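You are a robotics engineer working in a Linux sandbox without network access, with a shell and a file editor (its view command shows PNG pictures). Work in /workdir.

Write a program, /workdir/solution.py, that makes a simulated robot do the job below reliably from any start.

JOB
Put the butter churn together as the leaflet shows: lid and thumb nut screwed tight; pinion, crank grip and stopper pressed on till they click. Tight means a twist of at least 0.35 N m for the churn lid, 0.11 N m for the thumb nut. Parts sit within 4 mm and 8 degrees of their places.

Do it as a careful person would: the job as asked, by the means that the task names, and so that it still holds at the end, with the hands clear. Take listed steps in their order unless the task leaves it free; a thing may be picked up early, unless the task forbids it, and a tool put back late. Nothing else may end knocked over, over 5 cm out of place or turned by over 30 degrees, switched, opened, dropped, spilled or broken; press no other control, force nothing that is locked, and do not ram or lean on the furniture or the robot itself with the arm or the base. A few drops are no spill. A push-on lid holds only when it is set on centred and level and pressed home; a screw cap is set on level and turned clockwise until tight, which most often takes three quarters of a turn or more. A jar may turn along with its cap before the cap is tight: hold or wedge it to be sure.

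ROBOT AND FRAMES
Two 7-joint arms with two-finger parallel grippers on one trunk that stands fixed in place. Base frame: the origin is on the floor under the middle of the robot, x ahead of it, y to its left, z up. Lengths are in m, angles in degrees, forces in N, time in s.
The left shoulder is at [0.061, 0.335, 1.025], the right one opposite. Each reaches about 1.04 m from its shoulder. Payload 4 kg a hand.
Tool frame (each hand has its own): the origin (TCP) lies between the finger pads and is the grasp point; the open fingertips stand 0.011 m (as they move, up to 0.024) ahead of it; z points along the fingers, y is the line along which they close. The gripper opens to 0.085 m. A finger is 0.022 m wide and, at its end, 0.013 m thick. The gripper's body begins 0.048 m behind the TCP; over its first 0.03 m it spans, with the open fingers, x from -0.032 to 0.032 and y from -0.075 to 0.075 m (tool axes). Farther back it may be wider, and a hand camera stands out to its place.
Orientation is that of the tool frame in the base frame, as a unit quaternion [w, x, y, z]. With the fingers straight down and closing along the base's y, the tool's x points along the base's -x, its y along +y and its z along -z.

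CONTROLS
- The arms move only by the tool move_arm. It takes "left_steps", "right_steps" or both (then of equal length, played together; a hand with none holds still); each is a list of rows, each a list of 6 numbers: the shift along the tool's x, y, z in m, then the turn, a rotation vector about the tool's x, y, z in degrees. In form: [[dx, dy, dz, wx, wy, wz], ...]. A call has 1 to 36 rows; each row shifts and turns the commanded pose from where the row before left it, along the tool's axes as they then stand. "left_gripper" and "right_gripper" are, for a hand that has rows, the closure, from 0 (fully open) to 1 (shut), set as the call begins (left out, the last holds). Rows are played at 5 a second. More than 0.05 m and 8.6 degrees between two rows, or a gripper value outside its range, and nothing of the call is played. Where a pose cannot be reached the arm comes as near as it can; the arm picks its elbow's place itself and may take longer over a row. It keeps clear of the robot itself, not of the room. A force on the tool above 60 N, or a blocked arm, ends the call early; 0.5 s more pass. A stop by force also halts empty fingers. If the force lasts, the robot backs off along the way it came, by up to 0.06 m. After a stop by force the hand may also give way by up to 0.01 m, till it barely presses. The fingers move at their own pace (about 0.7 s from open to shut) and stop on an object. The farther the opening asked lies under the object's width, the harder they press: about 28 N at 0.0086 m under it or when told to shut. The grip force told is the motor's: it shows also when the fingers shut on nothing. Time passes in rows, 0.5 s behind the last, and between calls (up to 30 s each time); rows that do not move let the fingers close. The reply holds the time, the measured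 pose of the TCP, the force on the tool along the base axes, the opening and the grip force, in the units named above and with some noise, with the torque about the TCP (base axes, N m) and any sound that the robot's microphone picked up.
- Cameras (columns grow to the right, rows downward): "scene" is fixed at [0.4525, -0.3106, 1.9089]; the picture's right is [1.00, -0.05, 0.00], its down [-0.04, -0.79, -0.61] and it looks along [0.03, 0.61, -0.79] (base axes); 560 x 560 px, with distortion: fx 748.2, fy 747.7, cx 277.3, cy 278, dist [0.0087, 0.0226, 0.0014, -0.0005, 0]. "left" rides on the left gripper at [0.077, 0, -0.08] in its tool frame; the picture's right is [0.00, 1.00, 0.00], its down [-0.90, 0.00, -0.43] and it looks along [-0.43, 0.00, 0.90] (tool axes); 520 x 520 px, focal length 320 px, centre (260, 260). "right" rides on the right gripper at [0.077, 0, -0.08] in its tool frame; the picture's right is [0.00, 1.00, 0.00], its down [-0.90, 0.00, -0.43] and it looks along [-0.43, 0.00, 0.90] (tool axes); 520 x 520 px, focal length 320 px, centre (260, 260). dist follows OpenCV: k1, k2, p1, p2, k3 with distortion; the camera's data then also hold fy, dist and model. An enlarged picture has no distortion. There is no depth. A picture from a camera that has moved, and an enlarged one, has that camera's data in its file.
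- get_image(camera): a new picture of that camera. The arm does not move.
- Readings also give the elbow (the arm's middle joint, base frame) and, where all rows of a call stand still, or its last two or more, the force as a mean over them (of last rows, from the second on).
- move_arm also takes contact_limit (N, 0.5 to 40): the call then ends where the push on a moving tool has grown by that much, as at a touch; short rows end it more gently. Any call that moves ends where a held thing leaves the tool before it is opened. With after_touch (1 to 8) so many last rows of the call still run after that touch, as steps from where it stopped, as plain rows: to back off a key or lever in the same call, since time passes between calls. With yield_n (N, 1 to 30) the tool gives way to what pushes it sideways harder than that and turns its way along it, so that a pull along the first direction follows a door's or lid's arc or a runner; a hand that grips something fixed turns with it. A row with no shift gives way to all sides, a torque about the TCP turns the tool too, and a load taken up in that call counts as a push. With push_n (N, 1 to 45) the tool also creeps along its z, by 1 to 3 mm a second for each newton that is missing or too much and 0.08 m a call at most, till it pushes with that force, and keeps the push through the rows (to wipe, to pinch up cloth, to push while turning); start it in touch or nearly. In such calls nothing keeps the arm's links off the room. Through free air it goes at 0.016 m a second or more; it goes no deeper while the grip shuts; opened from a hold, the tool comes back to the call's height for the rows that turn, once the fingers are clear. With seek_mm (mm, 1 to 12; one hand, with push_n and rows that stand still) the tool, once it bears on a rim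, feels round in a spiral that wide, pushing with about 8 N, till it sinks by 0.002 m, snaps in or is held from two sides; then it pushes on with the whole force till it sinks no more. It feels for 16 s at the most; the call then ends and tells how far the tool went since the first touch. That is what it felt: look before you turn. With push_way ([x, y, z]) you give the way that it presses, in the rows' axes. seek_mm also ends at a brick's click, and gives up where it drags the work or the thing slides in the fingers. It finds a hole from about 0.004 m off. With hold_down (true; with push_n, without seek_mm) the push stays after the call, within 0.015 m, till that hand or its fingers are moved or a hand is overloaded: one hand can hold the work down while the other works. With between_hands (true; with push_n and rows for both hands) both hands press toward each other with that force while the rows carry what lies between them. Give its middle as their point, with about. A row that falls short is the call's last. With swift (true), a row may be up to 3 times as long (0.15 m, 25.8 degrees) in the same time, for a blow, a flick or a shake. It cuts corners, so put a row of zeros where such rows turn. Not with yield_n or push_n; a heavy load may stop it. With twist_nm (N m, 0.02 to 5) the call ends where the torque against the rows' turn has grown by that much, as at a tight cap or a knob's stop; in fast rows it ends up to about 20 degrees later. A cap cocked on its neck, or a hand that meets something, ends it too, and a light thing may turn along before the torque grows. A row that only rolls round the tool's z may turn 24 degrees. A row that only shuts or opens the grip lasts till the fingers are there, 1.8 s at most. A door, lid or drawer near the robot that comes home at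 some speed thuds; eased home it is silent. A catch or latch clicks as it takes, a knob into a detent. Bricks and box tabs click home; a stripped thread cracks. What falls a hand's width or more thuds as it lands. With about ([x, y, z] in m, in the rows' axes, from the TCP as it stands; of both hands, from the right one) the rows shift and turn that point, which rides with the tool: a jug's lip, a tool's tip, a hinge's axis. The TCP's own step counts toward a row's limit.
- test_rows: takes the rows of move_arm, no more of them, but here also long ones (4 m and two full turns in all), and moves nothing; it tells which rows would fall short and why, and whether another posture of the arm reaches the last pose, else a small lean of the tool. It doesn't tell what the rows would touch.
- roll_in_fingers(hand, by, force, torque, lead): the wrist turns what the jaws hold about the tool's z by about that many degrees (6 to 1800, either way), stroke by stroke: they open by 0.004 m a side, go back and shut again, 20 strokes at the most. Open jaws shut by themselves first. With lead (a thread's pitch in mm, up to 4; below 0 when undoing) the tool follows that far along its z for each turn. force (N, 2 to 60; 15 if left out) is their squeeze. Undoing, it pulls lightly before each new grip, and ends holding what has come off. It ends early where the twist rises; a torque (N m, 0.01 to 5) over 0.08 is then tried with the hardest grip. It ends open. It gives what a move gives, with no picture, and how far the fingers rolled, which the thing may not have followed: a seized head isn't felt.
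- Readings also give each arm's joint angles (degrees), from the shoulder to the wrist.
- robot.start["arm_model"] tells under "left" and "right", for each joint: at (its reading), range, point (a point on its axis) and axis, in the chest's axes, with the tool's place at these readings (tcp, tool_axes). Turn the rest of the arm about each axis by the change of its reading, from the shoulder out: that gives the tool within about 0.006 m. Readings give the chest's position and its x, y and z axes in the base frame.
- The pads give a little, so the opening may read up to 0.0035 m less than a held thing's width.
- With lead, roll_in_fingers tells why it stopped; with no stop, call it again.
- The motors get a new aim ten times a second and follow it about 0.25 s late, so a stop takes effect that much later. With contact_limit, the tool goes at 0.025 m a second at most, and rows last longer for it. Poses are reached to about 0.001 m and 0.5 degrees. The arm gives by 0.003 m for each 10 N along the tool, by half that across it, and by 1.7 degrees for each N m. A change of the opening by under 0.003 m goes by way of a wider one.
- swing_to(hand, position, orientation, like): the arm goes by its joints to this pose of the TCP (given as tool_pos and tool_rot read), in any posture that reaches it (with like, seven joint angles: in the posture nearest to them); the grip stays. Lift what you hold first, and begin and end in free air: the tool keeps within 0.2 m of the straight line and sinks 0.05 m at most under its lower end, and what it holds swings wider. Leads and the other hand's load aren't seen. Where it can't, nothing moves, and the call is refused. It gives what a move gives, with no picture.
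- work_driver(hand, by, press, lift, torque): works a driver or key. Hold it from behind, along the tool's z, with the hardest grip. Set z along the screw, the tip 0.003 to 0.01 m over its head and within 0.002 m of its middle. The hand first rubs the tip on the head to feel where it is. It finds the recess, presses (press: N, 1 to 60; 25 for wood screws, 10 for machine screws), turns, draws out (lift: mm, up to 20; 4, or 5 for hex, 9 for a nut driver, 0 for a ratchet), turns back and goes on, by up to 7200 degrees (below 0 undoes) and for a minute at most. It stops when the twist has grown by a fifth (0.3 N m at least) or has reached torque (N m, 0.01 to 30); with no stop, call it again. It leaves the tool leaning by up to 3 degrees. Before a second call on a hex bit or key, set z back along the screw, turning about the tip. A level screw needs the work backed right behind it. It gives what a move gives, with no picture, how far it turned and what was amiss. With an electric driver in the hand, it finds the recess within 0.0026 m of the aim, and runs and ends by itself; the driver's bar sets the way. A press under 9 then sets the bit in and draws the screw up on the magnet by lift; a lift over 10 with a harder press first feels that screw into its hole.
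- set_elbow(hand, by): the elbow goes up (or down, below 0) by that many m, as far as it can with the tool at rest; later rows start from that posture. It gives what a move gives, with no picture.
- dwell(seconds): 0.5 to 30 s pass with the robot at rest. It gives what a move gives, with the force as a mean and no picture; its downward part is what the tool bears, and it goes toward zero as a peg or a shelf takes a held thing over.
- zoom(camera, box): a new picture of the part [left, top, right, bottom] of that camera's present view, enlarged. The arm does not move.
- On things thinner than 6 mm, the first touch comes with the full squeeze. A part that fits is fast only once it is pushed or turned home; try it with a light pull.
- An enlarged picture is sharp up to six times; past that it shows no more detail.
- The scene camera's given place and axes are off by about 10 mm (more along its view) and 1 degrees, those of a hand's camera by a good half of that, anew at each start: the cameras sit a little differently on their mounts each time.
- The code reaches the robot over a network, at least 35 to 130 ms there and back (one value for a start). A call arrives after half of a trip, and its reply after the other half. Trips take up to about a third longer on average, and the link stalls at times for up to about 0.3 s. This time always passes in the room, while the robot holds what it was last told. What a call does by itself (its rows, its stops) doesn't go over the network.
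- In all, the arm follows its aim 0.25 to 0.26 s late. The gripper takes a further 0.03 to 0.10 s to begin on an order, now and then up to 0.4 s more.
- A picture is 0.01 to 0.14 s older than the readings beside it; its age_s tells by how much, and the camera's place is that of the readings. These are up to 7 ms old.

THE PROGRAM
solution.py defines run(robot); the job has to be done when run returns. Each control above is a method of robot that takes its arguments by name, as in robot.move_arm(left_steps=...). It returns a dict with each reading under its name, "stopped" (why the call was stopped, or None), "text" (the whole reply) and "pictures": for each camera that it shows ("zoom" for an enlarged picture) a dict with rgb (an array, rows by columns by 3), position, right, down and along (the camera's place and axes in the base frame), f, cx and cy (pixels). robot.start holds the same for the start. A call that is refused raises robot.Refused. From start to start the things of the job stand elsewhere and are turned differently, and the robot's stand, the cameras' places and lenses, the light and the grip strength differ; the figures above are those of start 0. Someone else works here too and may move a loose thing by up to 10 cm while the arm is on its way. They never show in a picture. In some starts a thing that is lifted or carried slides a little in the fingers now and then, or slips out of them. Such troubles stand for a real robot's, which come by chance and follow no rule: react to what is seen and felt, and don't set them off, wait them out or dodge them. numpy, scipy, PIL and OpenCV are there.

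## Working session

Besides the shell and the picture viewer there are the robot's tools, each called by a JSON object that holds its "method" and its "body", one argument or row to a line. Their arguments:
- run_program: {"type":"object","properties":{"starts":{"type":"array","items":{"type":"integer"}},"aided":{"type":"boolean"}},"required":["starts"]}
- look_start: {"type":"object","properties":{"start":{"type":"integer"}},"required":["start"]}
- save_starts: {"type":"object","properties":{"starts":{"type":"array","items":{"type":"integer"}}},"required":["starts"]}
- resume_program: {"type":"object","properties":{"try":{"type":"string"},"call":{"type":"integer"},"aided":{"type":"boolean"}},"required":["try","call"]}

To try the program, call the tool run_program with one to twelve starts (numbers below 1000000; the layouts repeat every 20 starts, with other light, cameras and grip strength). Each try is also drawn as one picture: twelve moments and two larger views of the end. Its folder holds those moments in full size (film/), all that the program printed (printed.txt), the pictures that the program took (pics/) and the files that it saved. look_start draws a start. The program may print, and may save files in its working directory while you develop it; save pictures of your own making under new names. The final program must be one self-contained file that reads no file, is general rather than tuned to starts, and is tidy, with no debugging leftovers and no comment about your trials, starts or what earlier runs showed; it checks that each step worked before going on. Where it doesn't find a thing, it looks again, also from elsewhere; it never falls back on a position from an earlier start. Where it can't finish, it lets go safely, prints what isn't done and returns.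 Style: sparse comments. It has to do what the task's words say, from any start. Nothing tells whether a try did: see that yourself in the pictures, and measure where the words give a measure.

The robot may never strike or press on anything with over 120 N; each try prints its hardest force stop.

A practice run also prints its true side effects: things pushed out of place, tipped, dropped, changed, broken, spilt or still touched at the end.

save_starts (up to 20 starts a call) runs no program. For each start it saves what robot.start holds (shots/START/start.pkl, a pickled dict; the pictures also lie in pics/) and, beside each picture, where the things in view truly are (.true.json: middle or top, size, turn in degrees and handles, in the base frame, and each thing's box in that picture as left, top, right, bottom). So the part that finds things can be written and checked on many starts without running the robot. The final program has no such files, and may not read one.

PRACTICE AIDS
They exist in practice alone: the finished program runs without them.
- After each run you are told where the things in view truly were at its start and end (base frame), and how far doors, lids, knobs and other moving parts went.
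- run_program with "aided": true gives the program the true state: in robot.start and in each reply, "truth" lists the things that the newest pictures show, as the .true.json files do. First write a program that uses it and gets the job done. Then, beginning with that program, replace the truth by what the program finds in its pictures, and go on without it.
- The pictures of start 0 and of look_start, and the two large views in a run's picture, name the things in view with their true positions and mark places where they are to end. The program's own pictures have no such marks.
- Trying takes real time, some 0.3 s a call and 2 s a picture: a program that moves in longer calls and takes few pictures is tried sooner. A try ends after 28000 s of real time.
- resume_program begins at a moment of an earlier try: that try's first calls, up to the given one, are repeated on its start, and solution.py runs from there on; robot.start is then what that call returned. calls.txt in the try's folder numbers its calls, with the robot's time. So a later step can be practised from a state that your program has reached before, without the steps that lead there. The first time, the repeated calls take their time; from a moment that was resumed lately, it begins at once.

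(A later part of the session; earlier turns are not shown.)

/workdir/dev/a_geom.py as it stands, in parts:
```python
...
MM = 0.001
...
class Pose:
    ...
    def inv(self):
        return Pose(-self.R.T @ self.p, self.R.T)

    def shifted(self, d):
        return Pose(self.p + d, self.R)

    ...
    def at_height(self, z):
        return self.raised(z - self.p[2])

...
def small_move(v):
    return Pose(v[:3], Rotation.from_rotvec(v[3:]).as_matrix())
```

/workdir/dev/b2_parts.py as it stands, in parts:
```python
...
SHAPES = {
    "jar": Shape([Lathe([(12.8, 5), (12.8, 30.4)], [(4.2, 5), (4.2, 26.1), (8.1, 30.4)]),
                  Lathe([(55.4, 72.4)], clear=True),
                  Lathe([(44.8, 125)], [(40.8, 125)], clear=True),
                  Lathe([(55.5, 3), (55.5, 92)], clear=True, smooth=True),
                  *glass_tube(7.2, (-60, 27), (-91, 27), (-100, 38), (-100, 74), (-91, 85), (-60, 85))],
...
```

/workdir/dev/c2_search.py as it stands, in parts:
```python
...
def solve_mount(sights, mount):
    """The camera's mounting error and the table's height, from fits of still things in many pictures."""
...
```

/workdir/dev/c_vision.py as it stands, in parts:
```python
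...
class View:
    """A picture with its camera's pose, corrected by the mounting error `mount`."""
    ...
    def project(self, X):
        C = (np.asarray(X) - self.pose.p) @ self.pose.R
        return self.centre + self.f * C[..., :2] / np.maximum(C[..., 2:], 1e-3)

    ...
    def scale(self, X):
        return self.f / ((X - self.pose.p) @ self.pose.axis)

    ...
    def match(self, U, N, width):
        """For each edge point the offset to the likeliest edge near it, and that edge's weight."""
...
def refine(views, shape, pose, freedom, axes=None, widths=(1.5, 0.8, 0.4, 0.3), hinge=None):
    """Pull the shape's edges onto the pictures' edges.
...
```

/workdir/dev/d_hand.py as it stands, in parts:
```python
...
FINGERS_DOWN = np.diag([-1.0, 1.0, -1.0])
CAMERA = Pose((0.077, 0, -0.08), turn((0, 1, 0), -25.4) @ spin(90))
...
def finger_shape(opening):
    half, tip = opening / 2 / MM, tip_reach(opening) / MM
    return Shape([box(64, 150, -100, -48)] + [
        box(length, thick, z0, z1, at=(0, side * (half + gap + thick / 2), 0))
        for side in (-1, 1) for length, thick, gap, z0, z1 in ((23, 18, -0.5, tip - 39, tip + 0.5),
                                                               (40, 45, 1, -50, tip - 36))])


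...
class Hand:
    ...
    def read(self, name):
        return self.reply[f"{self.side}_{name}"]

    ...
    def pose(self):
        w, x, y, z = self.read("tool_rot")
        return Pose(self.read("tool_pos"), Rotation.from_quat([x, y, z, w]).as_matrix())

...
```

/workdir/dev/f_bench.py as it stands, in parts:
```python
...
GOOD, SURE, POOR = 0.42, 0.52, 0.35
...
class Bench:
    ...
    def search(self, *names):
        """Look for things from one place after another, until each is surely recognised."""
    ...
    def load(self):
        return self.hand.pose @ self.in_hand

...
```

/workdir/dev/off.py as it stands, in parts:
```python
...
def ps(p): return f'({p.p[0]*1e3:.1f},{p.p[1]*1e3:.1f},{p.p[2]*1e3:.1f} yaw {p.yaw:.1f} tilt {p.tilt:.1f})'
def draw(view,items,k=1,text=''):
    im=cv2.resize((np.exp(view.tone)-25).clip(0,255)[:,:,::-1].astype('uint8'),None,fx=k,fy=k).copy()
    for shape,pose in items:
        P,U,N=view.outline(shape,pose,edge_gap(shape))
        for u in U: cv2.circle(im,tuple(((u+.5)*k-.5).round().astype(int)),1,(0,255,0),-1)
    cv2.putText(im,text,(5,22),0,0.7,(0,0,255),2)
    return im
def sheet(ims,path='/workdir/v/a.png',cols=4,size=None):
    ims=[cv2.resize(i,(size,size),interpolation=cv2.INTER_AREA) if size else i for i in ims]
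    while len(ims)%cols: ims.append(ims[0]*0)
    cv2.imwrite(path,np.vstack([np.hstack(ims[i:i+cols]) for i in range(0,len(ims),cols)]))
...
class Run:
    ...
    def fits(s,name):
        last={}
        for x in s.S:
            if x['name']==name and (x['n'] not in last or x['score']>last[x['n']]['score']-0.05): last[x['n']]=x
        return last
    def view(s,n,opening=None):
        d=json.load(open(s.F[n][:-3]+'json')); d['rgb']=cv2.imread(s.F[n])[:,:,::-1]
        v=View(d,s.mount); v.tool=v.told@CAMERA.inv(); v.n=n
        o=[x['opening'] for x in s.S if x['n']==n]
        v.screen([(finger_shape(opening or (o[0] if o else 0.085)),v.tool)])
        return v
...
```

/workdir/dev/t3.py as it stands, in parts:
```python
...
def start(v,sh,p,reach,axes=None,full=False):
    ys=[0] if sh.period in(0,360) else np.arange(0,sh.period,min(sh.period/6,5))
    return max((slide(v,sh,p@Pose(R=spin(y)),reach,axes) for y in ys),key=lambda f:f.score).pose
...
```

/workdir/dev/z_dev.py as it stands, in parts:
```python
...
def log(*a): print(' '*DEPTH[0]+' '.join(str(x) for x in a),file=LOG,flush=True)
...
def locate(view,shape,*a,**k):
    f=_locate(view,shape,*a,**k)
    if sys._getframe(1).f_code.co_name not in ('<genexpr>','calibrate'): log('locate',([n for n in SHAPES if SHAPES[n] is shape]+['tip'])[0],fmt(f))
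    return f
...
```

```bash
cd /workdir && cat dev/off.py | head -40; cat dev/c_vision.py; ls runs/051_start218/pics | head -5; cat runs/051_start218/pics/$(ls runs/051_start218/pics | grep json | sed -n 20p) | head -c 700
```

```text
import pickle,sys,time,os,glob,json
for f in ['a_geom','b_shapes','b2_parts','c_vision','c2_search','d_hand','f_bench','g_job']:
    if os.path.exists(f'/workdir/dev/{f}.py'): exec(compile(open(f'/workdir/dev/{f}.py').read(),f,'exec'))
np.set_printoptions(precision=4, suppress=True, linewidth=160)
NAMES={'stopper':'stopper','drive gear':'gear','pinion gear':'pinion','shaft bush':'bush','churn jar':'jar','churn crank':'crank','thumb nut':'nut','crank grip':'grip','churn lid':'lid','churn dasher':'dasher','dasher block':'block'}
def ps(p): return f'({p.p[0]*1e3:.1f},{p.p[1]*1e3:.1f},{p.p[2]*1e3:.1f} yaw {p.yaw:.1f} tilt {p.tilt:.1f})'
def draw(view,items,k=1,text=''):
    im=cv2.resize((np.exp(view.tone)-25).clip(0,255)[:,:,::-1].astype('uint8'),None,fx=k,fy=k).copy()
    for shape,pose in items:
        P,U,N=view.outline(shape,pose,edge_gap(shape))
        for u in U: cv2.circle(im,tuple(((u+.5)*k-.5).round().astype(int)),1,(0,255,0),-1)
    cv2.putText(im,text,(5,22),0,0.7,(0,0,255),2)
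    return im
def sheet(ims,path='/workdir/v/a.png',cols=4,size=None):
    ims=[cv2.resize(i,(size,size),interpolation=cv2.INTER_AREA) if size else i for i in ims]
    while len(ims)%cols: ims.append(ims[0]*0)
    cv2.imwrite(path,np.vstack([np.hstack(ims[i:i+cols]) for i in range(0,len(ims),cols)]))
def truepose(t):
    n=NAMES[t['name']]; R=spin(t['yaw']); p=np.array([*t['centre'][:2],t['foot_top_z'][0]])
    if n=='crank': p-=R[:,0]*.030
    if n=='jar': p+=R[:,0]*.0265
    return Pose(p,R)
class Run:
    def __init__(s,tag):
        s.dir=glob.glob('/workdir/runs/'+tag+'*')[0]; s.S=pickle.load(open(s.dir+'/snap.pkl','rb'))
        files=sorted(glob.glob(s.dir+'/pics/*_zoom.png'),key=lambda f:int(f.split('/')[-1].split('_')[0]))
        ns=[int(l.split()[0]) for l in open(s.dir+'/calls.txt') if l.split()[-1]=='zoom']
        s.F=dict(zip(ns[::-1],files[::-1]))
        c=glob.glob(s.dir+'/state_cal.json'); s.mount=Pose(*json.load(open(c[0]))['mount']) if c else Pose()
    def fits(s,name):
        last={}
        for x in s.S:
            if x['name']==name and (x['n'] not in last or x['score']>last[x['n']]['score']-0.05): last[x['n']]=x
        return last
    def view(s,n,opening=None):
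        d=json.load(open(s.F[n][:-3]+'json')); d['rgb']=cv2.imread(s.F[n])[:,:,::-1]
        v=View(d,s.mount); v.tool=v.told@CAMERA.inv(); v.n=n
        o=[x['opening'] for x in s.S if x['n']==n]
        v.screen([(finger_shape(opening or (o[0] if o else 0.085)),v.tool)])
        return v
# ------------------------------------------------------------------ vision

EDGE_CONTRAST = 0.015
ENOUGH_POINTS = 64  # a fit of fewer edge points scores less


class View:
    """A picture with its camera's pose, corrected by the mounting error `mount`."""

    def __init__(self, picture, mount=None):
        self.told = Pose(picture["position"], Rotation.from_matrix(
            np.column_stack([picture[k] for k in ("right", "down", "along")])).as_matrix())
        self.pose = self.told @ (mount or Pose())
        self.f, self.centre = picture["f"], np.array([picture["cx"], picture["cy"]]) - 0.5
        self.tone = np.log(cv2.GaussianBlur(np.asarray(picture["rgb"], np.float32), (0, 0), 0.9) + 25)
        self.size = np.array(self.tone.shape[1::-1])
        self.screens, self.shade = [], []

    def gradients(self):
        return [cv2.Sobel(self.tone, cv2.CV_32F, *d) / 8 for d in ((1, 0), (0, 1))]

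    def project(self, X):
        C = (np.asarray(X) - self.pose.p) @ self.pose.R
        return self.centre + self.f * C[..., :2] / np.maximum(C[..., 2:], 1e-3)

    def rays(self, U):
        U = (np.asarray(U, float) - self.centre) / self.f
        return np.concatenate([U, np.ones_like(U[..., :1])], axis=-1) @ self.pose.R.T

    def on_plane(self, U, z):
        d = self.rays(U)
        return self.pose.p + d * (z - self.pose.p[2]) / d[..., 2:]

    def scale(self, X):
        return self.f / ((X - self.pose.p) @ self.pose.axis)

    def sample(self, image, U):
        flat = np.asarray(U, np.float32).reshape(-1, U.shape[-2], 2)
        out = cv2.remap(image, flat, None, cv2.INTER_LINEAR, borderMode=cv2.BORDER_REPLICATE)
        return out.reshape(U.shape[:-1] + image.shape[2:])

    def silhouette(self, things):
        mask = np.zeros(self.tone.shape[:2], np.uint8)
        for shape, pose in things:
            for skin in shape.skins:
                X = pose(skin)
                X = X[(X - self.pose.p) @ self.pose.axis > 0.004]
                if len(X):
                    cv2.fillConvexPoly(mask, cv2.convexHull(self.project(X).round().astype(np.int32)), 1)
        return mask

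    def screen(self, things):
        """Note what may hide other things: first the fingers."""
        self.screens = things
        self.shade = [self.silhouette([thing]) > 0 for thing in things]

    def sees(self, X, margin=3):
        U = self.project(X)
        seen = ((U > margin) & (U < self.size - 1 - margin)).all(axis=1)
        u, v = np.clip(U, 0, self.size - 1).astype(int).T
        for (shape, pose), shade in zip(self.screens, self.shade):
            doubt, back = seen & shade[v, u], pose.inv()
            if doubt.any():
                seen[doubt] = ~shape.hides(back(X[doubt]), back(self.pose.p))
        return seen

    def outline(self, shape, pose, gap):
        """The shape's edges as they should show: points in its frame, pixels and pixel normals."""
        P, T = shape.edges(pose.inv()(self.pose.p), gap)
        X = pose(P)
        U = self.project(X)
        along = self.project(pose(P + 1e-4 * T)) - U
        keep = self.sees(X) & (np.linalg.norm(along, axis=1) > 2e-5 * self.scale(X))
        return P[keep], U[keep], unit(along[keep])[:, ::-1] * [1, -1]

    def contrast(self, U, N, span):
        """Edge strength along each normal, at whole pixels from -span to span."""
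        steps = np.arange(-span - 1, span + 2)[:, None]
        line = U[:, None] + N[:, None] * steps
        side = N[:, None, ::-1] * [1.5, -1.5]
        tone = sum(self.sample(self.tone, line + k * side) for k in (-1, 0, 1)) / 3
        change = (tone[:, 2:] - tone[:, :-2]) / 2
        grey = change.mean(axis=2, keepdims=True)
        return np.sqrt(grey[..., 0] ** 2 + 2 * ((change - grey) ** 2).sum(axis=2))

    @lru_cache(maxsize=4)
    def edge_field(self, pitch):
        """Edge directions as doubled angles, their length the edge's weight, spread over `pitch` pixels."""
        if pitch:
            return cv2.GaussianBlur(self.edge_field(0), (0, 0), 0.5 * pitch)
        dx, dy = (np.dstack([d.mean(axis=2), 1.4 * (d - d.mean(axis=2, keepdims=True))]) for d in self.gradients())
        xx, yy, xy = (dx * dx).sum(axis=2), (dy * dy).sum(axis=2), (dx * dy).sum(axis=2)
        return np.dstack([xx - yy, 2 * xy]) / (xx + yy + (1.5 * EDGE_CONTRAST) ** 2)[..., None]

    def match(self, U, N, width):
        """For each edge point the offset to the likeliest edge near it, and that edge's weight."""
        span = int(2.5 * width) + 2
        g = self.contrast(U, N, span)
        offsets = np.arange(1 - span, span)
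        peak = (g[:, 1:-1] >= g[:, :-2]) & (g[:, 1:-1] > g[:, 2:])
        strength = g[:, 1:-1] ** 2 / (g[:, 1:-1] ** 2 + EDGE_CONTRAST ** 2) * peak
        best = np.argmax(strength * g[:, 1:-1] ** 0.3 * np.exp(-0.5 * (offsets / width) ** 2), axis=1)
        i = np.arange(len(U))
        a, b, c = g[i, best], g[i, best + 1], g[i, best + 2]
        return offsets[best] + np.clip(0.5 * (c - a) / (2 * b - a - c + 1e-9), -0.5, 0.5), strength[i, best]


class Fit:
    def __init__(self, pose, score, matches=()):
        self.pose, self.score, self.matches = pose, score, matches


def best(fits):
    return max(fits, key=lambda fit: fit.score)


def edge_gap(shape):
    return max(1.2 * MM, shape.reach / 25)


def refine(views, shape, pose, freedom, axes=None, widths=(1.5, 0.8, 0.4, 0.3), hinge=None):
    """Pull the shape's edges onto the pictures' edges.

    `freedom` is how far it may be off along and about `axes` (mm, degrees); widths are in mm.
    """
    sigma = np.concatenate([np.multiply(freedom[:3], MM), np.radians(freedom[3:])])
    axes = np.eye(3) if axes is None else axes
    total, score, matches = np.zeros(6), 0.0, []
    for width in widths:
        pivot = pose(shape.middle if hinge is None else hinge)
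        rows, gaps, weights, spreads, matches = [], [], [], [], []
        for view in views:
            P, U, N = view.outline(shape, pose, edge_gap(shape))
            if len(P) < 12:
                continue
            X = pose(P)
            spread = max(width * MM * view.scale(pivot), 1.2)
            offset, weight = view.match(U, N, spread)
            pull = np.column_stack([((view.project(X + 1e-5 * a) - U) * N).sum(axis=1) / 1e-5 for a in np.eye(3)])
            rows.append(np.hstack([pull @ axes, np.cross(X - pivot, pull) @ axes]) * sigma)
            gaps.append(offset)
            weights.append(weight)
            spreads.append(np.full(len(P), spread))
            matches.append((view, P, U + N * offset[:, None], N, weight))
        if not rows:
            return Fit(pose, 0.0)
        J, gap, weight, spread = np.vstack(rows), *map(np.concatenate, (gaps, weights, spreads))
        step = np.zeros(6)
        for _ in range(6):
            w = weight / (1 + ((gap - J @ step) / (0.6 * spread)) ** 2) / (2 * spread) ** 2
            step = np.linalg.solve(J.T @ (J * w[:, None]) + np.eye(6), J.T @ (w * gap) - total)
        total += step
        move = step * sigma
        pose = pose.turned(Rotation.from_rotvec(axes @ move[3:]).as_matrix(), pivot).shifted(axes @ move[:3])
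        score = float(weight @ np.exp(-0.5 * ((gap - J @ step) / (0.8 * spread)) ** 2)) / max(len(gap), ENOUGH_POINTS)
    return Fit(pose, score, matches)


def slide(view, shape, pose, reach, axes=None, blur=0.5 * MM):
    """Try the shape's outline at every shift within `reach` along the first two `axes`."""
    axes = np.eye(3) if axes is None else axes
    P, _, N = view.outline(shape, pose, 1.6 * max(edge_gap(shape), 1.5 * blur))
    if len(P) < 12:
        return Fit(pose, 0.0)
    middle = pose(shape.middle)
    pitch = max(blur, 1 / view.scale(middle), reach / 25)
    ticks = np.arange(-int(reach / pitch), int(reach / pitch) + 1) * pitch
    shifts = np.dstack(np.meshgrid(ticks, ticks)).reshape(-1, 2) @ axes[:, :2].T
    x, y, z = np.float32(view.pose.inv()(pose(P)).T)[:, None] + np.float32(shifts @ view.pose.R).T[..., None]
    u, v = (w / z * np.float32(view.f) + np.float32(c) for w, c in zip((x, y), view.centre))
    field = cv2.remap(view.edge_field(max(1, round(pitch * view.scale(middle)))), u, v, cv2.INTER_LINEAR)
    across = np.column_stack([N[:, 0] ** 2 - N[:, 1] ** 2, 2 * N[:, 0] * N[:, 1]])
    scores = np.einsum("ij,j", field.reshape(len(shifts), -1), np.float32(across).ravel())
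    return Fit(pose.shifted(shifts[np.argmax(scores)]), float(scores.max()) / max(len(P), ENOUGH_POINTS / 2))


000_left.json
000_left.png
000_right.json
000_right.png
000_scene.json
{"position": [0.5311, 0.386, 1.1478], "right": [0.3443, 0.9389, -0.0022], "down": [0.8478, -0.3099, 0.4303], "along": [0.4033, -0.15, -0.9026], "f": 763.4, "cx": 133.6, "cy": 336.3, "age_s": 0.096}
```

```bash
cd /workdir && cat > dev/cal1.py <<'E'
exec(open('/workdir/dev/off.py').read())
R=Run(sys.argv[1]); L=open(R.dir+'/log.txt').read().split('\n')
import re
k=[i for i,l in enumerate(L) if l.startswith('table')][0]
ns=[int(re.match(r'#(\d+)',l).group(1)) for l in L[:k] if re.match(r'#\d+',l)]
lo,hi=ns[1],ns[-1]+3
# first fits in the calibration pictures (before the mount was solved)
first={}
for x in R.S:
    if lo<x['n']<=hi and np.allclose(R.view(x['n']).told.p,x['cam'][0],atol=1e-6) and (x['n'] not in first or x['score']>first[x['n']]['score']): first[x['n']]=x
sights=[]
for n,x in first.items():
    v=R.view(n); v.pose=v.told
    f=refine([v],SHAPES[x['name']],Pose(*x['pose']),(3,3,3,0,0,6),widths=(0.8,0.4,0.3))
    print(n,x['name'],ps(Pose(*x['pose'])),round(x['score'],2),'|',ps(f.pose),round(f.score,2), 'dist %.0f'%(1e3*np.linalg.norm(v.told.p-f.pose.p)))
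    if x['score']>GOOD: sights.append((x['name'],f))
mount=Pose()
for it in range(6):
    mount,table,places=solve_mount(sights,mount)
    sights=[(name,refine([fit.matches[0][0]],SHAPES[name],Pose((*places[name],table),fit.pose.R),(2,2,0.01,0,0,0),widths=(0.8,0.4,0.3))) for name,fit in sights]
    print(it,mount.p*1e3,Rotation.from_matrix(mount.R).as_rotvec(degrees=True),round(table*1e3,2),'score',np.round([f.score for _,f in sights],2))
    print('    res',np.round([1e3*np.linalg.norm(f.pose.p[:2]-places[n]) for n,f in sights],2))
print(R.mount.p*1e3)
E
python3 dev/cal1.py 051_start218; python3 dev/cal1.py 051_start219 | tail -3
```

```text
70 bush (411.7,442.9,732.6 yaw 0.8 tilt 0.0) 0.63 | (412.8,441.6,727.7 yaw 1.0 tilt 0.0) 0.91 dist 350
71 nut (652.6,313.5,739.4 yaw -6.9 tilt 0.0) 0.37 | (653.8,312.6,738.2 yaw -6.4 tilt 0.0) 0.38 dist 503
72 crank (455.1,400.3,739.1 yaw -33.8 tilt 0.0) 0.32 | (455.4,399.8,738.2 yaw -33.4 tilt 0.0) 0.33 dist 366
74 bush (406.4,452.1,737.2 yaw 0.4 tilt 0.0) 0.36 | (406.3,449.7,730.1 yaw 1.0 tilt 0.0) 0.58 dist 359
75 gear (229.9,617.0,733.0 yaw -0.4 tilt 0.0) 0.33 | (224.4,619.5,721.8 yaw -0.3 tilt 0.0) 0.8 dist 412
76 pinion (306.0,524.3,738.4 yaw 12.1 tilt 0.0) 0.46 | (305.5,524.2,736.8 yaw 12.0 tilt 0.0) 0.46 dist 359
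78 bush (404.7,445.2,734.4 yaw -0.2 tilt 0.0) 0.53 | (403.1,444.6,727.3 yaw 0.4 tilt 0.0) 0.89 dist 360
79 pinion (306.2,518.1,736.8 yaw 13.1 tilt 0.0) 0.38 | (305.0,518.4,734.8 yaw 13.6 tilt 0.0) 0.42 dist 389
80 stopper (407.4,680.1,737.7 yaw -0.1 tilt 0.0) 0.43 | (406.6,681.7,735.4 yaw -0.2 tilt 0.0) 0.5 dist 402
82 bush (409.5,440.5,735.5 yaw 0.5 tilt 0.0) 0.48 | (406.5,440.0,727.4 yaw 0.6 tilt 0.0) 0.85 dist 352
83 nut (654.0,309.2,738.6 yaw -8.7 tilt 0.0) 0.38 | (654.8,308.2,736.8 yaw -7.9 tilt 0.0) 0.38 dist 379
84 crank (456.7,394.6,736.9 yaw -33.4 tilt 0.0) 0.37 | (456.4,393.4,734.3 yaw -33.1 tilt 0.0) 0.4 dist 339
86 bush (405.9,448.6,735.5 yaw 0.2 tilt 0.0) 0.51 | (407.3,446.3,729.1 yaw 0.5 tilt 0.0) 0.79 dist 444
87 pinion (303.8,522.1,738.3 yaw 12.4 tilt 0.0) 0.61 | (303.8,521.8,736.5 yaw 12.3 tilt 0.0) 0.62 dist 405
88 stopper (406.3,685.6,738.2 yaw 0.2 tilt 0.0) 0.32 | (406.5,686.4,737.1 yaw 0.1 tilt 0.0) 0.48 dist 422
0 [  1.4111  -2.3136 -18.1685] [-0.9723 -0.1675  0.051 ] 738.99 score [0.87 0.69 0.85 0.71 0.86 0.81 0.71]
    res [0.05 0.07 0.06 0.47 0.14 0.12 0.1 ]
1 [  1.7205  -2.2215 -18.0815] [-0.9456 -0.2052  0.0101] 738.82 score [0.87 0.68 0.85 0.7  0.85 0.8  0.71]
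    res [0.03 0.06 0.06 0.   0.1  0.1  0.04]
2 [  1.6982  -2.1918 -18.1016] [-0.9424 -0.2024  0.0133] 738.83 score [0.86 0.68 0.85 0.71 0.85 0.8  0.71]
    res [0.03 0.06 0.06 0.   0.1  0.1  0.05]
3 [  1.6982  -2.1876 -18.1002] [-0.9416 -0.2024  0.0132] 738.83 score [0.86 0.68 0.85 0.71 0.85 0.8  0.71]
    res [0.03 0.06 0.06 0.   0.1  0.1  0.05]
4 [  1.6967  -2.1877 -18.1005] [-0.9416 -0.2022  0.0134] 738.83 score [0.86 0.68 0.85 0.7  0.85 0.8  0.71]
    res [0.03 0.06 0.06 0.   0.1  0.1  0.05]
5 [  1.6973  -2.1871 -18.1012] [-0.9416 -0.2023  0.0134] 738.83 score [0.86 0.68 0.85 0.71 0.85 0.8  0.71]
    res [0.03 0.06 0.06 0.   0.1  0.1  0.05]
[  1.73    -2.2203 -18.0838]
5 [4.3037 1.0453 4.4355] [-0.0893  0.454   0.6451] 740.88 score [0.57 0.78 0.56 0.6  0.47 0.85 0.59 0.5  0.73 0.58 0.9  0.65 0.56 0.86 0.7  0.65 0.85 0.7  0.66 0.88 0.65 0.66 0.88 0.67 0.47 0.82 0.59 0.58]
    res [0.07 0.08 0.02 0.2  0.02 0.13 0.19 0.55 0.3  0.25 0.   0.04 0.1  0.04 0.04 0.14 0.23 0.09 0.21 0.14 0.09 0.1  0.03 0.05 0.36 0.18 0.14 0.31]
[3.7988 0.98   4.1433]
```

```bash
cd /workdir && sed -n 1,124p dev/c2_search.py; cat dev/ed.py
```

```text
# ------------------------------------------------------------------ search

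ON_TABLE, ROUGHLY = (3, 3, 0.05, 0, 0, 6), (4, 4, 2, 1, 1, 8)


def disc(radius):
    return cv2.getStructuringElement(cv2.MORPH_ELLIPSE, (2 * int(radius) + 1,) * 2)


def tint(tone):
    """Red against green, yellow against blue, and brightness."""
    return tone @ np.array([[1, 0.5, 1 / 3], [-1, 0.5, 1 / 3], [0, -1, 1 / 3]], np.float32)


def bare_table(view, slope, scale):
    """Masks of the large, plain, grey parts of a wide picture and of what the largest of them spans."""
    hue = tint(view.tone)[..., :2]
    plain = (slope < max(0.016, 3 * np.median(slope))) & (view.silhouette(view.screens[:1]) == 0)
    plain &= np.linalg.norm(hue - np.median(hue[plain & (view.tone.mean(axis=2) > 4.5)], axis=0), axis=2) < 0.1
    plain = cv2.morphologyEx(plain.astype(np.uint8), cv2.MORPH_OPEN, disc(0.005 * scale))
    _, labels, stats, _ = cv2.connectedComponentsWithStats(plain, connectivity=4)
    areas = np.append(0, stats[1:, cv2.CC_STAT_AREA])
    hull = cv2.convexHull(cv2.findNonZero(np.uint8(labels == areas.argmax())))
    return areas[labels] > 0.008 * scale ** 2, cv2.fillConvexPoly(0 * plain, hull, 1) > 0


def cores(mask, spacing):
    """The middles and radii of a mask's round patches, largest first; in pixels."""
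    depth = cv2.GaussianBlur(cv2.distanceTransform(np.uint8(mask), cv2.DIST_L2, 5), (0, 0), 1)
    peaks = np.argwhere((depth == cv2.dilate(depth, disc(spacing))) & (depth > 3))
    return sorted(((peak[::-1], depth[tuple(peak)]) for peak in peaks), key=lambda core: -core[1])


def blobs(view, table, known):
    """Places and radii of whatever stands on the bare table, or at its edge, and is not among the `known`."""
    scale = view.f / (view.pose.p[2] - table)
    slope = np.hypot(*view.gradients()).max(axis=2)
    bare, spanned = bare_table(view, slope, scale)
    taken = cv2.dilate(view.silhouette(known + view.screens[:1]), disc(0.004 * scale)) > 0
    ground, ring = np.float32(bare + 0.5 * taken), np.array([spin(a)[:2, 0] for a in range(0, 360, 10)])
    found = []
    for mask in (~bare & ~taken & spanned, ~bare & ~taken):
        for u, pixels in cores(mask, 0.008 * scale):
            radius = pixels / view.scale(view.on_plane(u, table))
            point = view.on_plane(u, table + 0.55 * radius)
            sharp = view.sample(slope, u + ring[:, None] * np.arange(pixels + 1)[:, None]).max(axis=1)
            if (0.007 < radius < 0.09 and 0.25 < distance_out(point) < 0.96
                    and view.sample(ground, u + ring * (1.5 * pixels + 5)).mean() > 0.3
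                    and np.percentile(sharp, 75) > 0.035
                    and all(max(np.linalg.norm(point - other), radius) > 1.2 * size for other, size in found)):
                found.append((point, radius))
    return found


def leanings(pose, *angles):
    return [pose] + [pose.turned(turn(spin(b)[:, 0], a), pose.p) for a in angles for b in range(0, 360, 30)]


def spins(shape, pose, swing, blur):
    """The pose turned about the upright through its middle, by up to `swing` degrees either way."""
    period = shape.period if abs(pose.axis[2]) > 0.99 else 360
    if period == 0:
        return [pose]
    step = min(max(np.degrees(3 * blur / shape.reach), 2), period / 4)
    count = int(min(swing, period / 2) / step)
    return [pose.turned(spin(k * step), pose(shape.middle)) for k in range(-count, count + 1)]


def locate(view, shape, guesses, reach, freedom, swing=0):
    """The best fit within `reach` (m, sideways) and `swing` (degrees) of any of the guesses."""
    blur = np.clip(reach / 16, 0.5 * MM, max(MM, shape.reach / 30))
    starts = [slide(view, shape, pose, reach, blur=blur) for guess in guesses
              for pose in spins(shape, guess, swing, blur)]
    starts.sort(key=lambda start: -start.score)
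    widths = np.array([1.5, 1, 0.7, 0.4, 0.3]) * np.linspace(max(1, 1.3 * blur / MM), 1, 5)
    return best(refine([view], shape, start.pose, freedom, widths=widths) for start in starts[:4])


def resting(name, R, point, floor):
    """The thing with its middle over `point`, turned by R and lying on `floor`; the dasher stands in its block."""
    shape = SHAPES[name]
    lift = BLOCK_FOOT * (name == "dasher") if R[2, 2] > 0.999 else -(shape.skin @ R[2]).min()
    return Pose((*(point - R @ shape.middle)[:2], floor + lift), R)


def identify(view, name, point, floor, fallen, freedom, doubt=0.0):
    """The best fit of a thing that rests near `point`, upright or, if it may have `fallen`, in any way."""
    shape, upright = SHAPES[name], resting(name, np.eye(3), point, floor)
    guesses, play = (leanings(upright, 3.2), ROUGHLY) if fallen and name == "dasher" else ([upright], freedom)
    reach = max(0.004 + 0.6 * shape.reach, doubt)
    lying = [resting(name, spin(yaw) @ R, point, floor) for R in (PARTS[name].rests if fallen else ())
             for yaw in range(0, 360, 90)]
    return best([locate(view, shape, guesses, reach, play, 180)]
                + [locate(view, shape, [pose], reach, ROUGHLY, 48) for pose in lying])


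def shows_hue(view, name):
    """Whether any patch of the picture has about the thing's hue."""
    _, least, most = LOOKS[name]
    hue = tint(view.tone[::4, ::4])[..., :2]
    hue -= np.median(hue, axis=(0, 1))
    return (np.abs(hue - np.clip(hue, least[:2], most[:2])).max(axis=2) < 0.06).mean() > 0.004


def colour_of(view, name, pose):
    """The thing's tint, and the tone of its darker reds, against what lies round it."""
    scale = view.scale(pose.p)
    inside = cv2.distanceTransform(view.silhouette([(SHAPES[name], pose)]), cv2.DIST_L2, 3) > MM * scale
    around = ~inside & (cv2.distanceTransform(np.uint8(~inside), cv2.DIST_L2, 3) < 0.015 * scale)
    if not (inside.any() and around.any()):
        return np.zeros(4)
    tone, ground = view.tone[inside], np.median(view.tone[around], axis=0)
    return np.append(np.median(tint(tone), axis=0) - tint(ground), np.percentile(tone[:, 0], 10) - ground[0])


def likeness(view, name, fit):
    """The fit's score, less what is wrong with its colour and what is hidden of it."""
    shape, (_, least, most) = SHAPES[name], LOOKS[name]
    colour = colour_of(view, name, fit.pose)
    edges, _ = shape.edges(fit.pose.inv()(view.pose.p), 2 * edge_gap(shape))
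    hidden = 1 - view.sees(fit.pose(edges)).mean()
    return fit.score - np.abs(colour - np.clip(colour, least, most)) @ [1.5, 1.5, 0.5, 0.7] - 0.7 * hidden


def sub(path, old, new):
    path='/workdir/dev/'+path
    s=open(path).read(); assert s.count(old)==1,(path,old[:70],s.count(old)); open(path,'w').write(s.replace(old,new))
def between(path, a, b, new):
    path='/workdir/dev/'+path
    s=open(path).read(); i=s.index(a); j=s.index(b,i) if b else len(s); open(path,'w').write(s[:i]+new+s[j:])
```

```bash
cd /workdir && cat > dev/cal2.py <<'E'
exec(open('/workdir/dev/off.py').read())
import re
for tag in sys.argv[1:]:
    R=Run(tag); L=open(R.dir+'/log.txt').read().split('\n')
    k=[i for i,l in enumerate(L) if l.startswith('table')][0]
    j=max(i for i,l in enumerate(L[:k]) if l.strip().startswith('scan'))
    ns=[int(re.match(r'#(\d+)',l).group(1)) for l in L[j:k] if re.match(r'#\d+',l)]
    lo,hi=ns[0],ns[-1]+3
    first={}
    for x in R.S:
        if lo<x['n']<=hi and x['n'] not in first: first[x['n']]=x
    pictures=[(x['name'],R.view(n),Pose(*x['guess']).shifted([.004,-.003,0])) for n,x in first.items()]
    mount,table=Pose(),0.74; t0=time.process_time()
    for freedom in ((8,8,12,0,0,6),(3,3,2,0,0,6),(2,2,0.5,0,0,6)):
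        sights=[]
        for name,view,g in pictures:
            view.pose=view.told@mount
            sights.append((name,locate(view,SHAPES[name],[g.at_height(table)],0.018,freedom,8)))
        print(np.round([f.score for _,f in sights],2))
        sights=[s for s in sights if s[1].score>GOOD]
        mount,table,places=solve_mount(sights,mount)
        print('  ',len(sights),mount.p*1e3,Rotation.from_matrix(mount.R).as_rotvec(degrees=True),round(table*1e3,2),round(time.process_time()-t0,1))
    print('old',R.mount.p*1e3)
E
python3 dev/cal2.py 051_start218 051_start219
```

```text
[0.93 0.88 0.6  0.96 0.84 0.67 0.96 0.66 0.55 0.94 0.81 0.64 0.92 0.72 0.68]
   15 [  0.8276   0.1651 -19.0394] [-0.6533 -0.0986  0.1341] 739.62 2.7
[0.91 0.89 0.61 0.94 0.88 0.69 0.93 0.66 0.72 0.93 0.86 0.64 0.89 0.72 0.7 ]
   15 [  0.8523   0.0779 -19.015 ] [-0.6654 -0.1049  0.1579] 739.56 4.9
[0.85 0.88 0.61 0.84 0.87 0.68 0.83 0.66 0.71 0.84 0.84 0.63 0.82 0.72 0.66]
   15 [  0.852    0.0781 -19.0329] [-0.6672 -0.1057  0.1595] 739.59 7.0
old [  1.73    -2.2203 -18.0838]
[0.93 0.65 0.68 0.91 0.82 0.67 0.94 0.63 0.75 0.93 0.68 0.57 0.89 0.62 0.65]
   15 [3.5344 0.9541 4.1348] [-0.1228  0.5754  0.7089] 740.92 2.4
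[0.94 0.7  0.71 0.9  0.85 0.66 0.93 0.66 0.68 0.93 0.68 0.57 0.89 0.61 0.63]
   15 [3.794  0.9467 4.1517] [-0.1343  0.5265  0.7071] 741.06 4.6
[0.88 0.7  0.71 0.85 0.77 0.66 0.89 0.66 0.66 0.9  0.67 0.55 0.83 0.6  0.55]
   15 [3.8398 0.974  4.182 ] [-0.13    0.5177  0.7093] 741.06 6.7
old [3.7988 0.98   4.1433]
```

```bash
cd /workdir && cat > dev/cal3.py <<'E'
exec(open('/workdir/dev/off.py').read())
R=Run('051_start218')
new=Pose(np.array([0.852,0.078,-19.03])*MM,Rotation.from_rotvec([-0.667,-0.106,0.16],degrees=True).as_matrix())
ims=[]
for name,n,z in (('lid',119,.7816),('lid',131,.7824),('lid',208,.7838),('bush',341,.776),('bush',345,.776)):
    x=R.fits(name)[n]
    for m,table in ((R.mount,.7388),(new,.7396)):
        v=R.view(n); v.pose=v.told@m
        f=refine([v],SHAPES[name],Pose(*x['pose']),(4,4,4,0.7,2,2),v.tool.R,widths=(2,1.5,1.5,1,.8,.4,.3))
        print(name,n,ps(Pose(R=FINGERS_DOWN)@v.tool.inv()@f.pose),round(f.score,2),'expected z',round((table-z)*1e3,1))
    ims.append(draw(v,[(SHAPES[name],f.pose),(finger_shape(x['opening']),v.tool)]))
sheet([ims[0],ims[3]],cols=2,size=560)
E
python3 dev/cal3.py
```

```text
lid 119 (-5.7,0.8,-37.3 yaw -179.7 tilt 0.4) 0.59 expected z -42.8
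lid 119 (-4.6,0.0,-36.2 yaw -179.8 tilt 0.4) 0.59 expected z -42.0
lid 131 (-3.5,0.9,-38.3 yaw -179.5 tilt 0.4) 0.6 expected z -43.6
lid 131 (-2.6,0.2,-36.9 yaw -179.6 tilt 0.7) 0.6 expected z -42.8
lid 208 (-3.8,0.7,-39.5 yaw -179.9 tilt 0.5) 0.6 expected z -45.0
lid 208 (-2.8,-0.1,-38.1 yaw -180.0 tilt 0.8) 0.6 expected z -44.2
bush 341 (-0.7,0.8,-33.1 yaw 20.3 tilt 1.8) 0.83 expected z -37.2
bush 341 (0.3,0.0,-31.7 yaw 20.3 tilt 1.5) 0.83 expected z -36.4
bush 345 (-0.7,0.8,-33.2 yaw 20.3 tilt 1.5) 0.88 expected z -37.2
bush 345 (0.2,0.0,-31.7 yaw 20.3 tilt 1.2) 0.89 expected z -36.4
```

View /workdir/v/a.png

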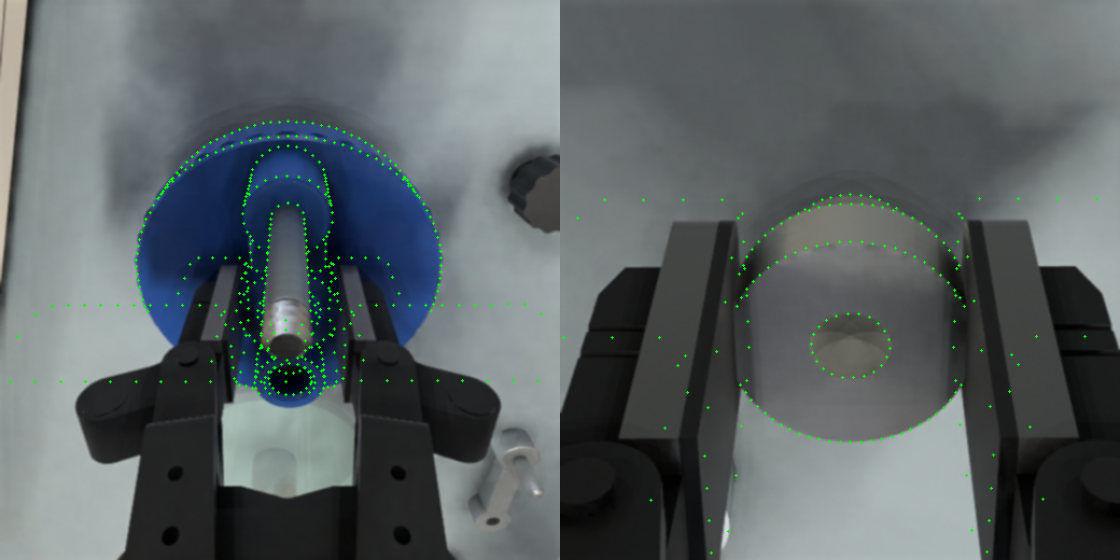

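```bash
cd /workdir && for s in 214 218 219; do cat shots/$s/pics/000_left.json; echo; done; cat runs/051_start218/pics/003_zoom.json; echo; cat > dev/cal4.py <<'E'
exec(open('/workdir/dev/off.py').read())
import re
def solve2(sights,mount,usef):
    names=sorted({n for n,_ in sights}); places=[np.median([f.pose.p for n,f in sights if n==name],axis=0) for name in names]
    def misfit(x):
        out=[]
        for name,fit in sights:
            view,P,U,N,weight=fit.matches[0]
            view.pose=view.told@mount@small_move(x[:6]); view.f=view.f0*(1+x[-1]*usef)
            k=7+2*names.index(name); pose=Pose((*x[k:k+2],x[6]),fit.pose.R)
            out.append(((view.project(pose(P))-U)*N).sum(axis=1)*weight/view.scale(pose.p))
        return np.concatenate(out)/(0.2*MM)
    x=np.concatenate([np.zeros(6),[np.median([p[2] for p in places])],*(p[:2] for p in places),[0]])
    for loss in ("soft_l1","cauchy"):
        r=least_squares(misfit,x,loss=loss,x_scale=1e-3,max_nfev=40); x=r.x
    misfit(x); return mount@small_move(x[:6]),x[6],x[-1],r.cost
for tag in sys.argv[1:]:
    R=Run(tag); L=open(R.dir+'/log.txt').read().split('\n')
    k=[i for i,l in enumerate(L) if l.startswith('table')][0]
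    j=max(i for i,l in enumerate(L[:k]) if l.strip().startswith('scan'))
    ns=[int(re.match(r'#(\d+)',l).group(1)) for l in L[j:k] if re.match(r'#\d+',l)]
    lo,hi=ns[0],ns[-1]+3
    first={}
    for x in R.S:
        if lo<x['n']<=hi and x['n'] not in first: first[x['n']]=x
    pictures=[(x['name'],R.view(n),Pose(*x['guess'])) for n,x in first.items()]
    for _,v,_ in pictures: v.f0=v.f
    for usef in (0,1):
      mount,table=Pose(),0.74
      for _,v,_ in pictures: v.f=v.f0
      for freedom in ((8,8,12,0,0,6),(3,3,2,0,0,6)):
        sights=[]
        for name,view,g in pictures:
            view.pose=view.told@mount
            sights.append((name,locate(view,SHAPES[name],[g.at_height(table)],0.018,freedom,8)))
        sights=[s for s in sights if s[1].score>GOOD]
        mount,table,e,c=solve2(sights,mount,usef)
      print(tag,len(sights),mount.p*1e3,Rotation.from_matrix(mount.R).as_rotvec(degrees=True),round(table*1e3,2),'f %.2f%%'%(e*100),round(c,1))
E
python3 dev/cal4.py 051_start218 051_start219
```

```text
{"position": [0.2461, 0.4379, 1.1827], "right": [-0.0014, 1.0, 0.0014], "down": [0.9023, 0.0006, 0.4311], "along": [0.4311, 0.0018, -0.9023], "f": 320.0, "cx": 260.0, "cy": 260.0, "age_s": 0.129}
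{"position": [0.3657, 0.5387, 1.168], "right": [-0.0004, 1.0, 0.0002], "down": [0.903, 0.0003, 0.4297], "along": [0.4297, 0.0003, -0.903], "f": 320.0, "cx": 260.0, "cy": 260.0, "age_s": 0.082}
{"position": [0.3093, 0.4935, 1.2032], "right": [0.0015, 1.0, -0.0017], "down": [0.9021, -0.0006, 0.4315], "along": [0.4315, -0.0021, -0.9021], "f": 320.0, "cx": 260.0, "cy": 260.0, "age_s": 0.047}
{"position": [0.3251, 0.581, 1.1555], "right": [-0.0003, 1.0, 0.0004], "down": [0.9031, 0.0002, 0.4296], "along": [0.4296, 0.0005, -0.9031], "f": 320.0, "cx": 260.0, "cy": 260.0, "age_s": 0.066}
051_start218 15 [  0.855    0.0812 -19.0181] [-0.6654 -0.1054  0.1581] 739.57 f 0.00% 756.1
051_start218 15 [  0.9766  -0.0761 -19.8152] [-0.685  -0.1263  0.1605] 739.58 f 0.27% 753.3
051_start219 15 [3.7846 0.9136 4.1565] [-0.1392  0.5278  0.7083] 741.05 f 0.00% 927.7
051_start219 15 [3.9413 1.0336 3.2199] [-0.1188  0.4908  0.712 ] 741.17 f 0.36% 915.6
```

```bash
cd /workdir && cat > dev/cal5.py <<'E'
exec(open('/workdir/dev/off.py').read())
for tag,new in (('051_start218',Pose(np.array([0.852,0.078,-19.03])*MM,Rotation.from_rotvec([-0.667,-0.106,0.16],degrees=True).as_matrix())),('051_start219',None)):
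  R=Run(tag); new=new or R.mount
  for name in ('bush','lid'):
    F=R.fits(name); k=0
    for n,x in F.items():
        if x['score']<0.5 or Pose(*x['pose']).p[2]>0.79: continue
        k+=1
        if k>(11 if name=='bush' else 6): break
        v=R.view(n); v.pose=v.told@new
        f=refine([v],SHAPES[name],Pose(*x['pose']),(8,8,12,0,0,2),widths=(2,1.5,1.5,1,.8,.4,.3,.3))
        print(tag[-3:],name,n,'toolz %.0f'%(v.tool.p[2]*1e3),'dist %.0f'%(1e3*np.linalg.norm(v.pose.p-f.pose.p)),'f',v.f,ps(f.pose),round(f.score,2))
E
python3 dev/cal5.py
```

```text
218 bush 8 toolz 1075 dist 459 f 1320.8 (404.9,445.5,743.7 yaw 0.4 tilt 0.0) 0.91
218 bush 70 toolz 999 dist 351 f 1935.1 (405.0,444.9,742.4 yaw 0.8 tilt 0.0) 0.93
218 bush 78 toolz 994 dist 363 f 1935.1 (406.6,444.6,743.0 yaw -0.2 tilt 0.0) 0.95
218 bush 82 toolz 975 dist 355 f 1935.1 (406.9,444.4,742.6 yaw 0.5 tilt 0.0) 0.95
218 bush 86 toolz 1056 dist 448 f 1935.1 (404.5,445.7,743.6 yaw 0.2 tilt 0.0) 0.92
218 bush 336 toolz 833 dist 206 f 1570.0 (405.1,444.3,741.4 yaw 0.5 tilt 0.3) 0.96
218 bush 341 toolz 800 dist 155 f 1139.9 (407.7,443.5,768.6 yaw 0.2 tilt 1.9) 0.81
218 bush 386 toolz 829 dist 204 f 1540.9 (405.3,500.6,741.3 yaw 13.5 tilt 0.3) 0.95
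218 bush 391 toolz 802 dist 154 f 1139.9 (406.1,501.2,770.0 yaw -0.3 tilt 1.8) 0.83
218 bush 402 toolz 831 dist 206 f 1540.9 (406.9,501.2,741.3 yaw 2.0 tilt 0.2) 0.95
218 bush 407 toolz 800 dist 153 f 1124.5 (408.3,500.8,769.2 yaw -0.2 tilt 1.1) 0.86
218 lid 21 toolz 1068 dist 457 f 763.4 (696.2,403.0,742.0 yaw -29.9 tilt 0.0) 0.7
218 lid 114 toolz 839 dist 210 f 562.2 (699.0,402.0,742.3 yaw -30.0 tilt 0.0) 0.56
218 lid 119 toolz 809 dist 155 f 388.8 (698.6,400.1,772.8 yaw -29.8 tilt 0.3) 0.57
218 lid 126 toolz 837 dist 211 f 558.5 (683.1,378.0,742.0 yaw 101.7 tilt 0.0) 0.58
218 lid 131 toolz 808 dist 157 f 392.5 (684.6,378.5,771.6 yaw 102.1 tilt 0.4) 0.58
218 lid 139 toolz 838 dist 211 f 562.2 (684.1,381.7,742.0 yaw 167.3 tilt 0.0) 0.56
219 bush 13 toolz 1079 dist 434 f 1280.1 (397.8,465.3,744.9 yaw -0.3 tilt 0.0) 0.91
219 bush 30 toolz 1001 dist 326 f 1935.1 (391.0,458.2,744.1 yaw -0.1 tilt 0.0) 0.13
219 bush 35 toolz 981 dist 346 f 1935.1 (398.6,464.5,743.5 yaw -0.2 tilt 0.0) 0.91
219 bush 39 toolz 1002 dist 348 f 1935.1 (398.8,464.1,743.3 yaw -0.3 tilt 0.0) 0.93
219 bush 43 toolz 981 dist 342 f 1935.1 (399.1,464.0,742.7 yaw -0.3 tilt 0.0) 0.94
219 bush 47 toolz 1061 dist 424 f 1935.1 (397.5,465.0,744.4 yaw -0.2 tilt 0.0) 0.92
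219 bush 118 toolz 839 dist 190 f 1386.8 (398.3,464.3,741.8 yaw 0.4 tilt 0.0) 0.92
219 bush 123 toolz 808 dist 138 f 967.6 (398.3,463.9,770.2 yaw 0.3 tilt 0.2) 0.79
219 lid 25 toolz 1072 dist 437 f 705.2 (690.6,347.7,743.7 yaw -12.4 tilt 0.0) 0.68
219 lid 73 toolz 844 dist 195 f 486.6 (691.8,347.7,741.2 yaw -12.4 tilt 0.0) 0.65
219 lid 78 toolz 815 dist 144 f 321.3 (693.7,347.1,769.6 yaw -12.4 tilt 0.2) 0.64
```

```bash
cd /workdir && python3 - <<'E'
exec(open('/workdir/dev/off.py').read())
for f in sorted(glob.glob('shots/*/start.pkl'),key=lambda f:int(f.split('/')[1])):
    s=pickle.load(open(f,'rb')); w,x,y,z=s['left_tool_rot']
    tool=Pose(s['left_tool_pos'],Rotation.from_quat([x,y,z,w]).as_matrix())
    d=CAMERA.inv()@tool.inv()@View(s['pictures']['left']).told
    print(f.split('/')[1],(d.p*1e3).round(1),Rotation.from_matrix(d.R).as_rotvec(degrees=True).round(2),np.round(s['arm_model']['left']['point'][1],3),np.round(s['chest position'],3),s['left_joint angles'][:3])
E
grep -n "CAMERA\|FOCAL" dev/[a-g]_*.py dev/[bc]2_*.py
```

```text
0 [-0.3  0.7 -0. ] [-0.   -0.07  0.07] [0.061 0.335 0.   ] [-0.    -0.     1.025] [10.7, 15.4, 49.6]
1 [ 0.1 -0.6 -0.6] [-0.1  -0.03 -0.09] [0.058 0.335 0.   ] [-0.    -0.     1.025] [-16.7, 26.1, 24.6]
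2 [ 1.2 -0.  -0.7] [-0.19  0.07  0.05] [0.06  0.335 0.   ] [0.    0.    1.025] [-3.4, 3.5, 26.5]
3 [-0.3 -0.6 -0.7] [-0.08  0.01 -0.07] [0.059 0.335 0.   ] [-0.     0.     1.025] [-11.4, 7.7, 15.7]
4 [ 0.2  0.9 -0. ] [ 0.01  0.   -0.01] [0.058 0.335 0.   ] [-0.     0.     1.025] [-27.3, -1.7, 2.3]
5 [ 0.2 -0.8 -0.5] [-0.1  -0.04  0.03] [0.057 0.335 0.   ] [ 0.    -0.     1.025] [-28.4, 19.2, 17.9]
6 [ 1.4 -0.  -0.2] [-0.07 -0.09  0.03] [0.059 0.335 0.   ] [-0.    -0.     1.025] [-11.8, 26.0, 33.1]
7 [-1.1 -0.5 -0.5] [-0.06 -0.1  -0.01] [0.059 0.335 0.   ] [-0.    -0.     1.025] [-6.2, 7.6, 31.0]
8 [-0.3  1.4  0.3] [-0.1   0.01 -0.05] [0.059 0.335 0.   ] [-0.     0.     1.025] [-8.6, 8.5, 27.8]
9 [ 1.1 -0.1 -0.4] [-0.07  0.07  0.03] [0.06  0.335 0.   ] [-0.     0.     1.025] [4.6, 15.0, 34.6]
10 [-0.8  1.1  0.2] [-0.08 -0.03  0.04] [0.06  0.335 0.   ] [0.    0.    1.025] [-5.3, 32.9, 39.2]
11 [0.3 1.4 0.5] [-0.1  -0.04 -0.05] [0.057 0.334 0.   ] [ 0.    -0.     1.025] [-32.5, -0.4, 0.0]
12 [0.9 0.3 0.3] [-0.08 -0.02  0.06] [0.058 0.335 0.   ] [-0.    -0.     1.025] [-26.7, 26.8, 22.4]
13 [-0.1 -0.7 -0.4] [-0.08  0.05 -0.01] [0.059 0.335 0.   ] [0.    0.    1.025] [-9.4, 13.8, 28.1]
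14 [-0.9  0.7 -0.1] [ 0.01  0.15 -0.01] [0.059 0.335 0.   ] [0.    0.    1.025] [-14.7, 14.6, 25.9]
15 [-1.4  0.3 -0.3] [-0.1  -0.03  0.05] [0.06  0.335 0.   ] [0.    0.    1.025] [2.0, 15.4, 35.0]
16 [-0.4  1.4  0. ] [-0.09  0.02  0.06] [0.059 0.335 0.   ] [-0.    -0.     1.025] [-10.4, 27.0, 33.6]
17 [-1.2  0.4 -0. ] [-0.06 -0.04  0.01] [0.059 0.335 0.   ] [ 0.    -0.     1.025] [-9.6, 10.4, 28.7]
18 [-0.6  1.   0.4] [-0.13 -0.04 -0.02] [0.058 0.335 0.   ] [-0.    -0.     1.025] [-20.8, 22.3, 22.2]
19 [-0.2  1.4  0.3] [-0.09  0.03  0.06] [0.059 0.335 0.   ] [-0.     0.     1.025] [-6.7, 28.0, 39.0]
214 [-0.3  1.7  0.4] [-0.14  0.11 -0.04] [0.055 0.327 0.   ] [ 0.    -0.     1.025] [-118.5, -20.1, -67.9]
218 [-0.2 -0.7  4.9] [-0.05  0.02 -0.02] [0.06  0.335 0.   ] [ 0.    -0.     1.025] [-4.5, 18.1, 35.2]
219 [ 0.5 -1.  -0.8] [-0.16 -0.12  0.04] [0.06  0.335 0.   ] [ 0.    -0.     1.025] [0.8, 7.1, 32.2]
dev/d_hand.py:4:CAMERA = Pose((0.077, 0, -0.08), turn((0, 1, 0), -25.4) @ spin(90))
dev/d_hand.py:6:FOCAL = 320.0
dev/d_hand.py:245:        x, y, z = (self.pose @ CAMERA).inv()(point)
dev/d_hand.py:246:        u, v = FOCAL * x / z, FOCAL * y / z
dev/d_hand.py:253:            x, y, z = (self.pose @ CAMERA @ self.mount).inv()(point)
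dev/d_hand.py:255:            half = int(np.clip(FOCAL * size / z / 2, 43, PICTURE / 2))
dev/d_hand.py:256:            u, v = np.clip(PICTURE / 2 + FOCAL * np.array([x, y]) / z, half, PICTURE - half).astype(int)
dev/d_hand.py:260:        view.tool = view.told @ CAMERA.inv()
dev/g_job.py:138:        camera = tool @ CAMERA
```

```bash
cd /workdir; cat > dev/cal6.py <<'E'
exec(open('/workdir/dev/off.py').read())
import re
for tag in sys.argv[1:]:
    R=Run(tag); P={}
    for l in open(R.dir+'/log.txt'):
        a=re.search(r'#(\d+) t.*? \(([-\d.]+),([-\d.]+),([-\d.]+) yaw ([-\d.]+) tilt ([-\d.]+)',l)
        if a: P[int(a.group(1))]=np.array([float(x) for x in a.groups()[1:]])
    A=[];b=[]
    for n in R.F:
        if n-1 in P and n>2:
            d=json.load(open(R.F[n][:-3]+'json')); d['rgb']=np.zeros((4,4,3))
            t=View(d).told@CAMERA.inv()
            A.append(np.hstack([np.eye(3),t.R])); b.append(t.p*1e3-P[n-1][:3])
    A,b=np.vstack(A),np.concatenate(b); x=np.linalg.lstsq(A,b,rcond=None)[0]
    print(tag,len(b)//3,'base',x[:3].round(2),'tool',x[3:].round(2),'rms',np.std((A@x-b).reshape(-1,3),axis=0).round(2))
E
python3 dev/cal6.py 051_start218 051_start219 051_start214
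```

```text
051_start218 81 base [-1.08 -0.13 -0.05] tool [-2.55  0.02  4.4 ] rms [0.17 0.14 0.16]
051_start219 57 base [-1.01  0.35 -0.05] tool [-0.17 -0.06 -0.6 ] rms [0.15 0.16 0.14]
051_start214 42 base [ 1.44 -0.01 -0.2 ] tool [-0.15  0.11 -0.7 ] rms [0.14 0.17 0.16]
```

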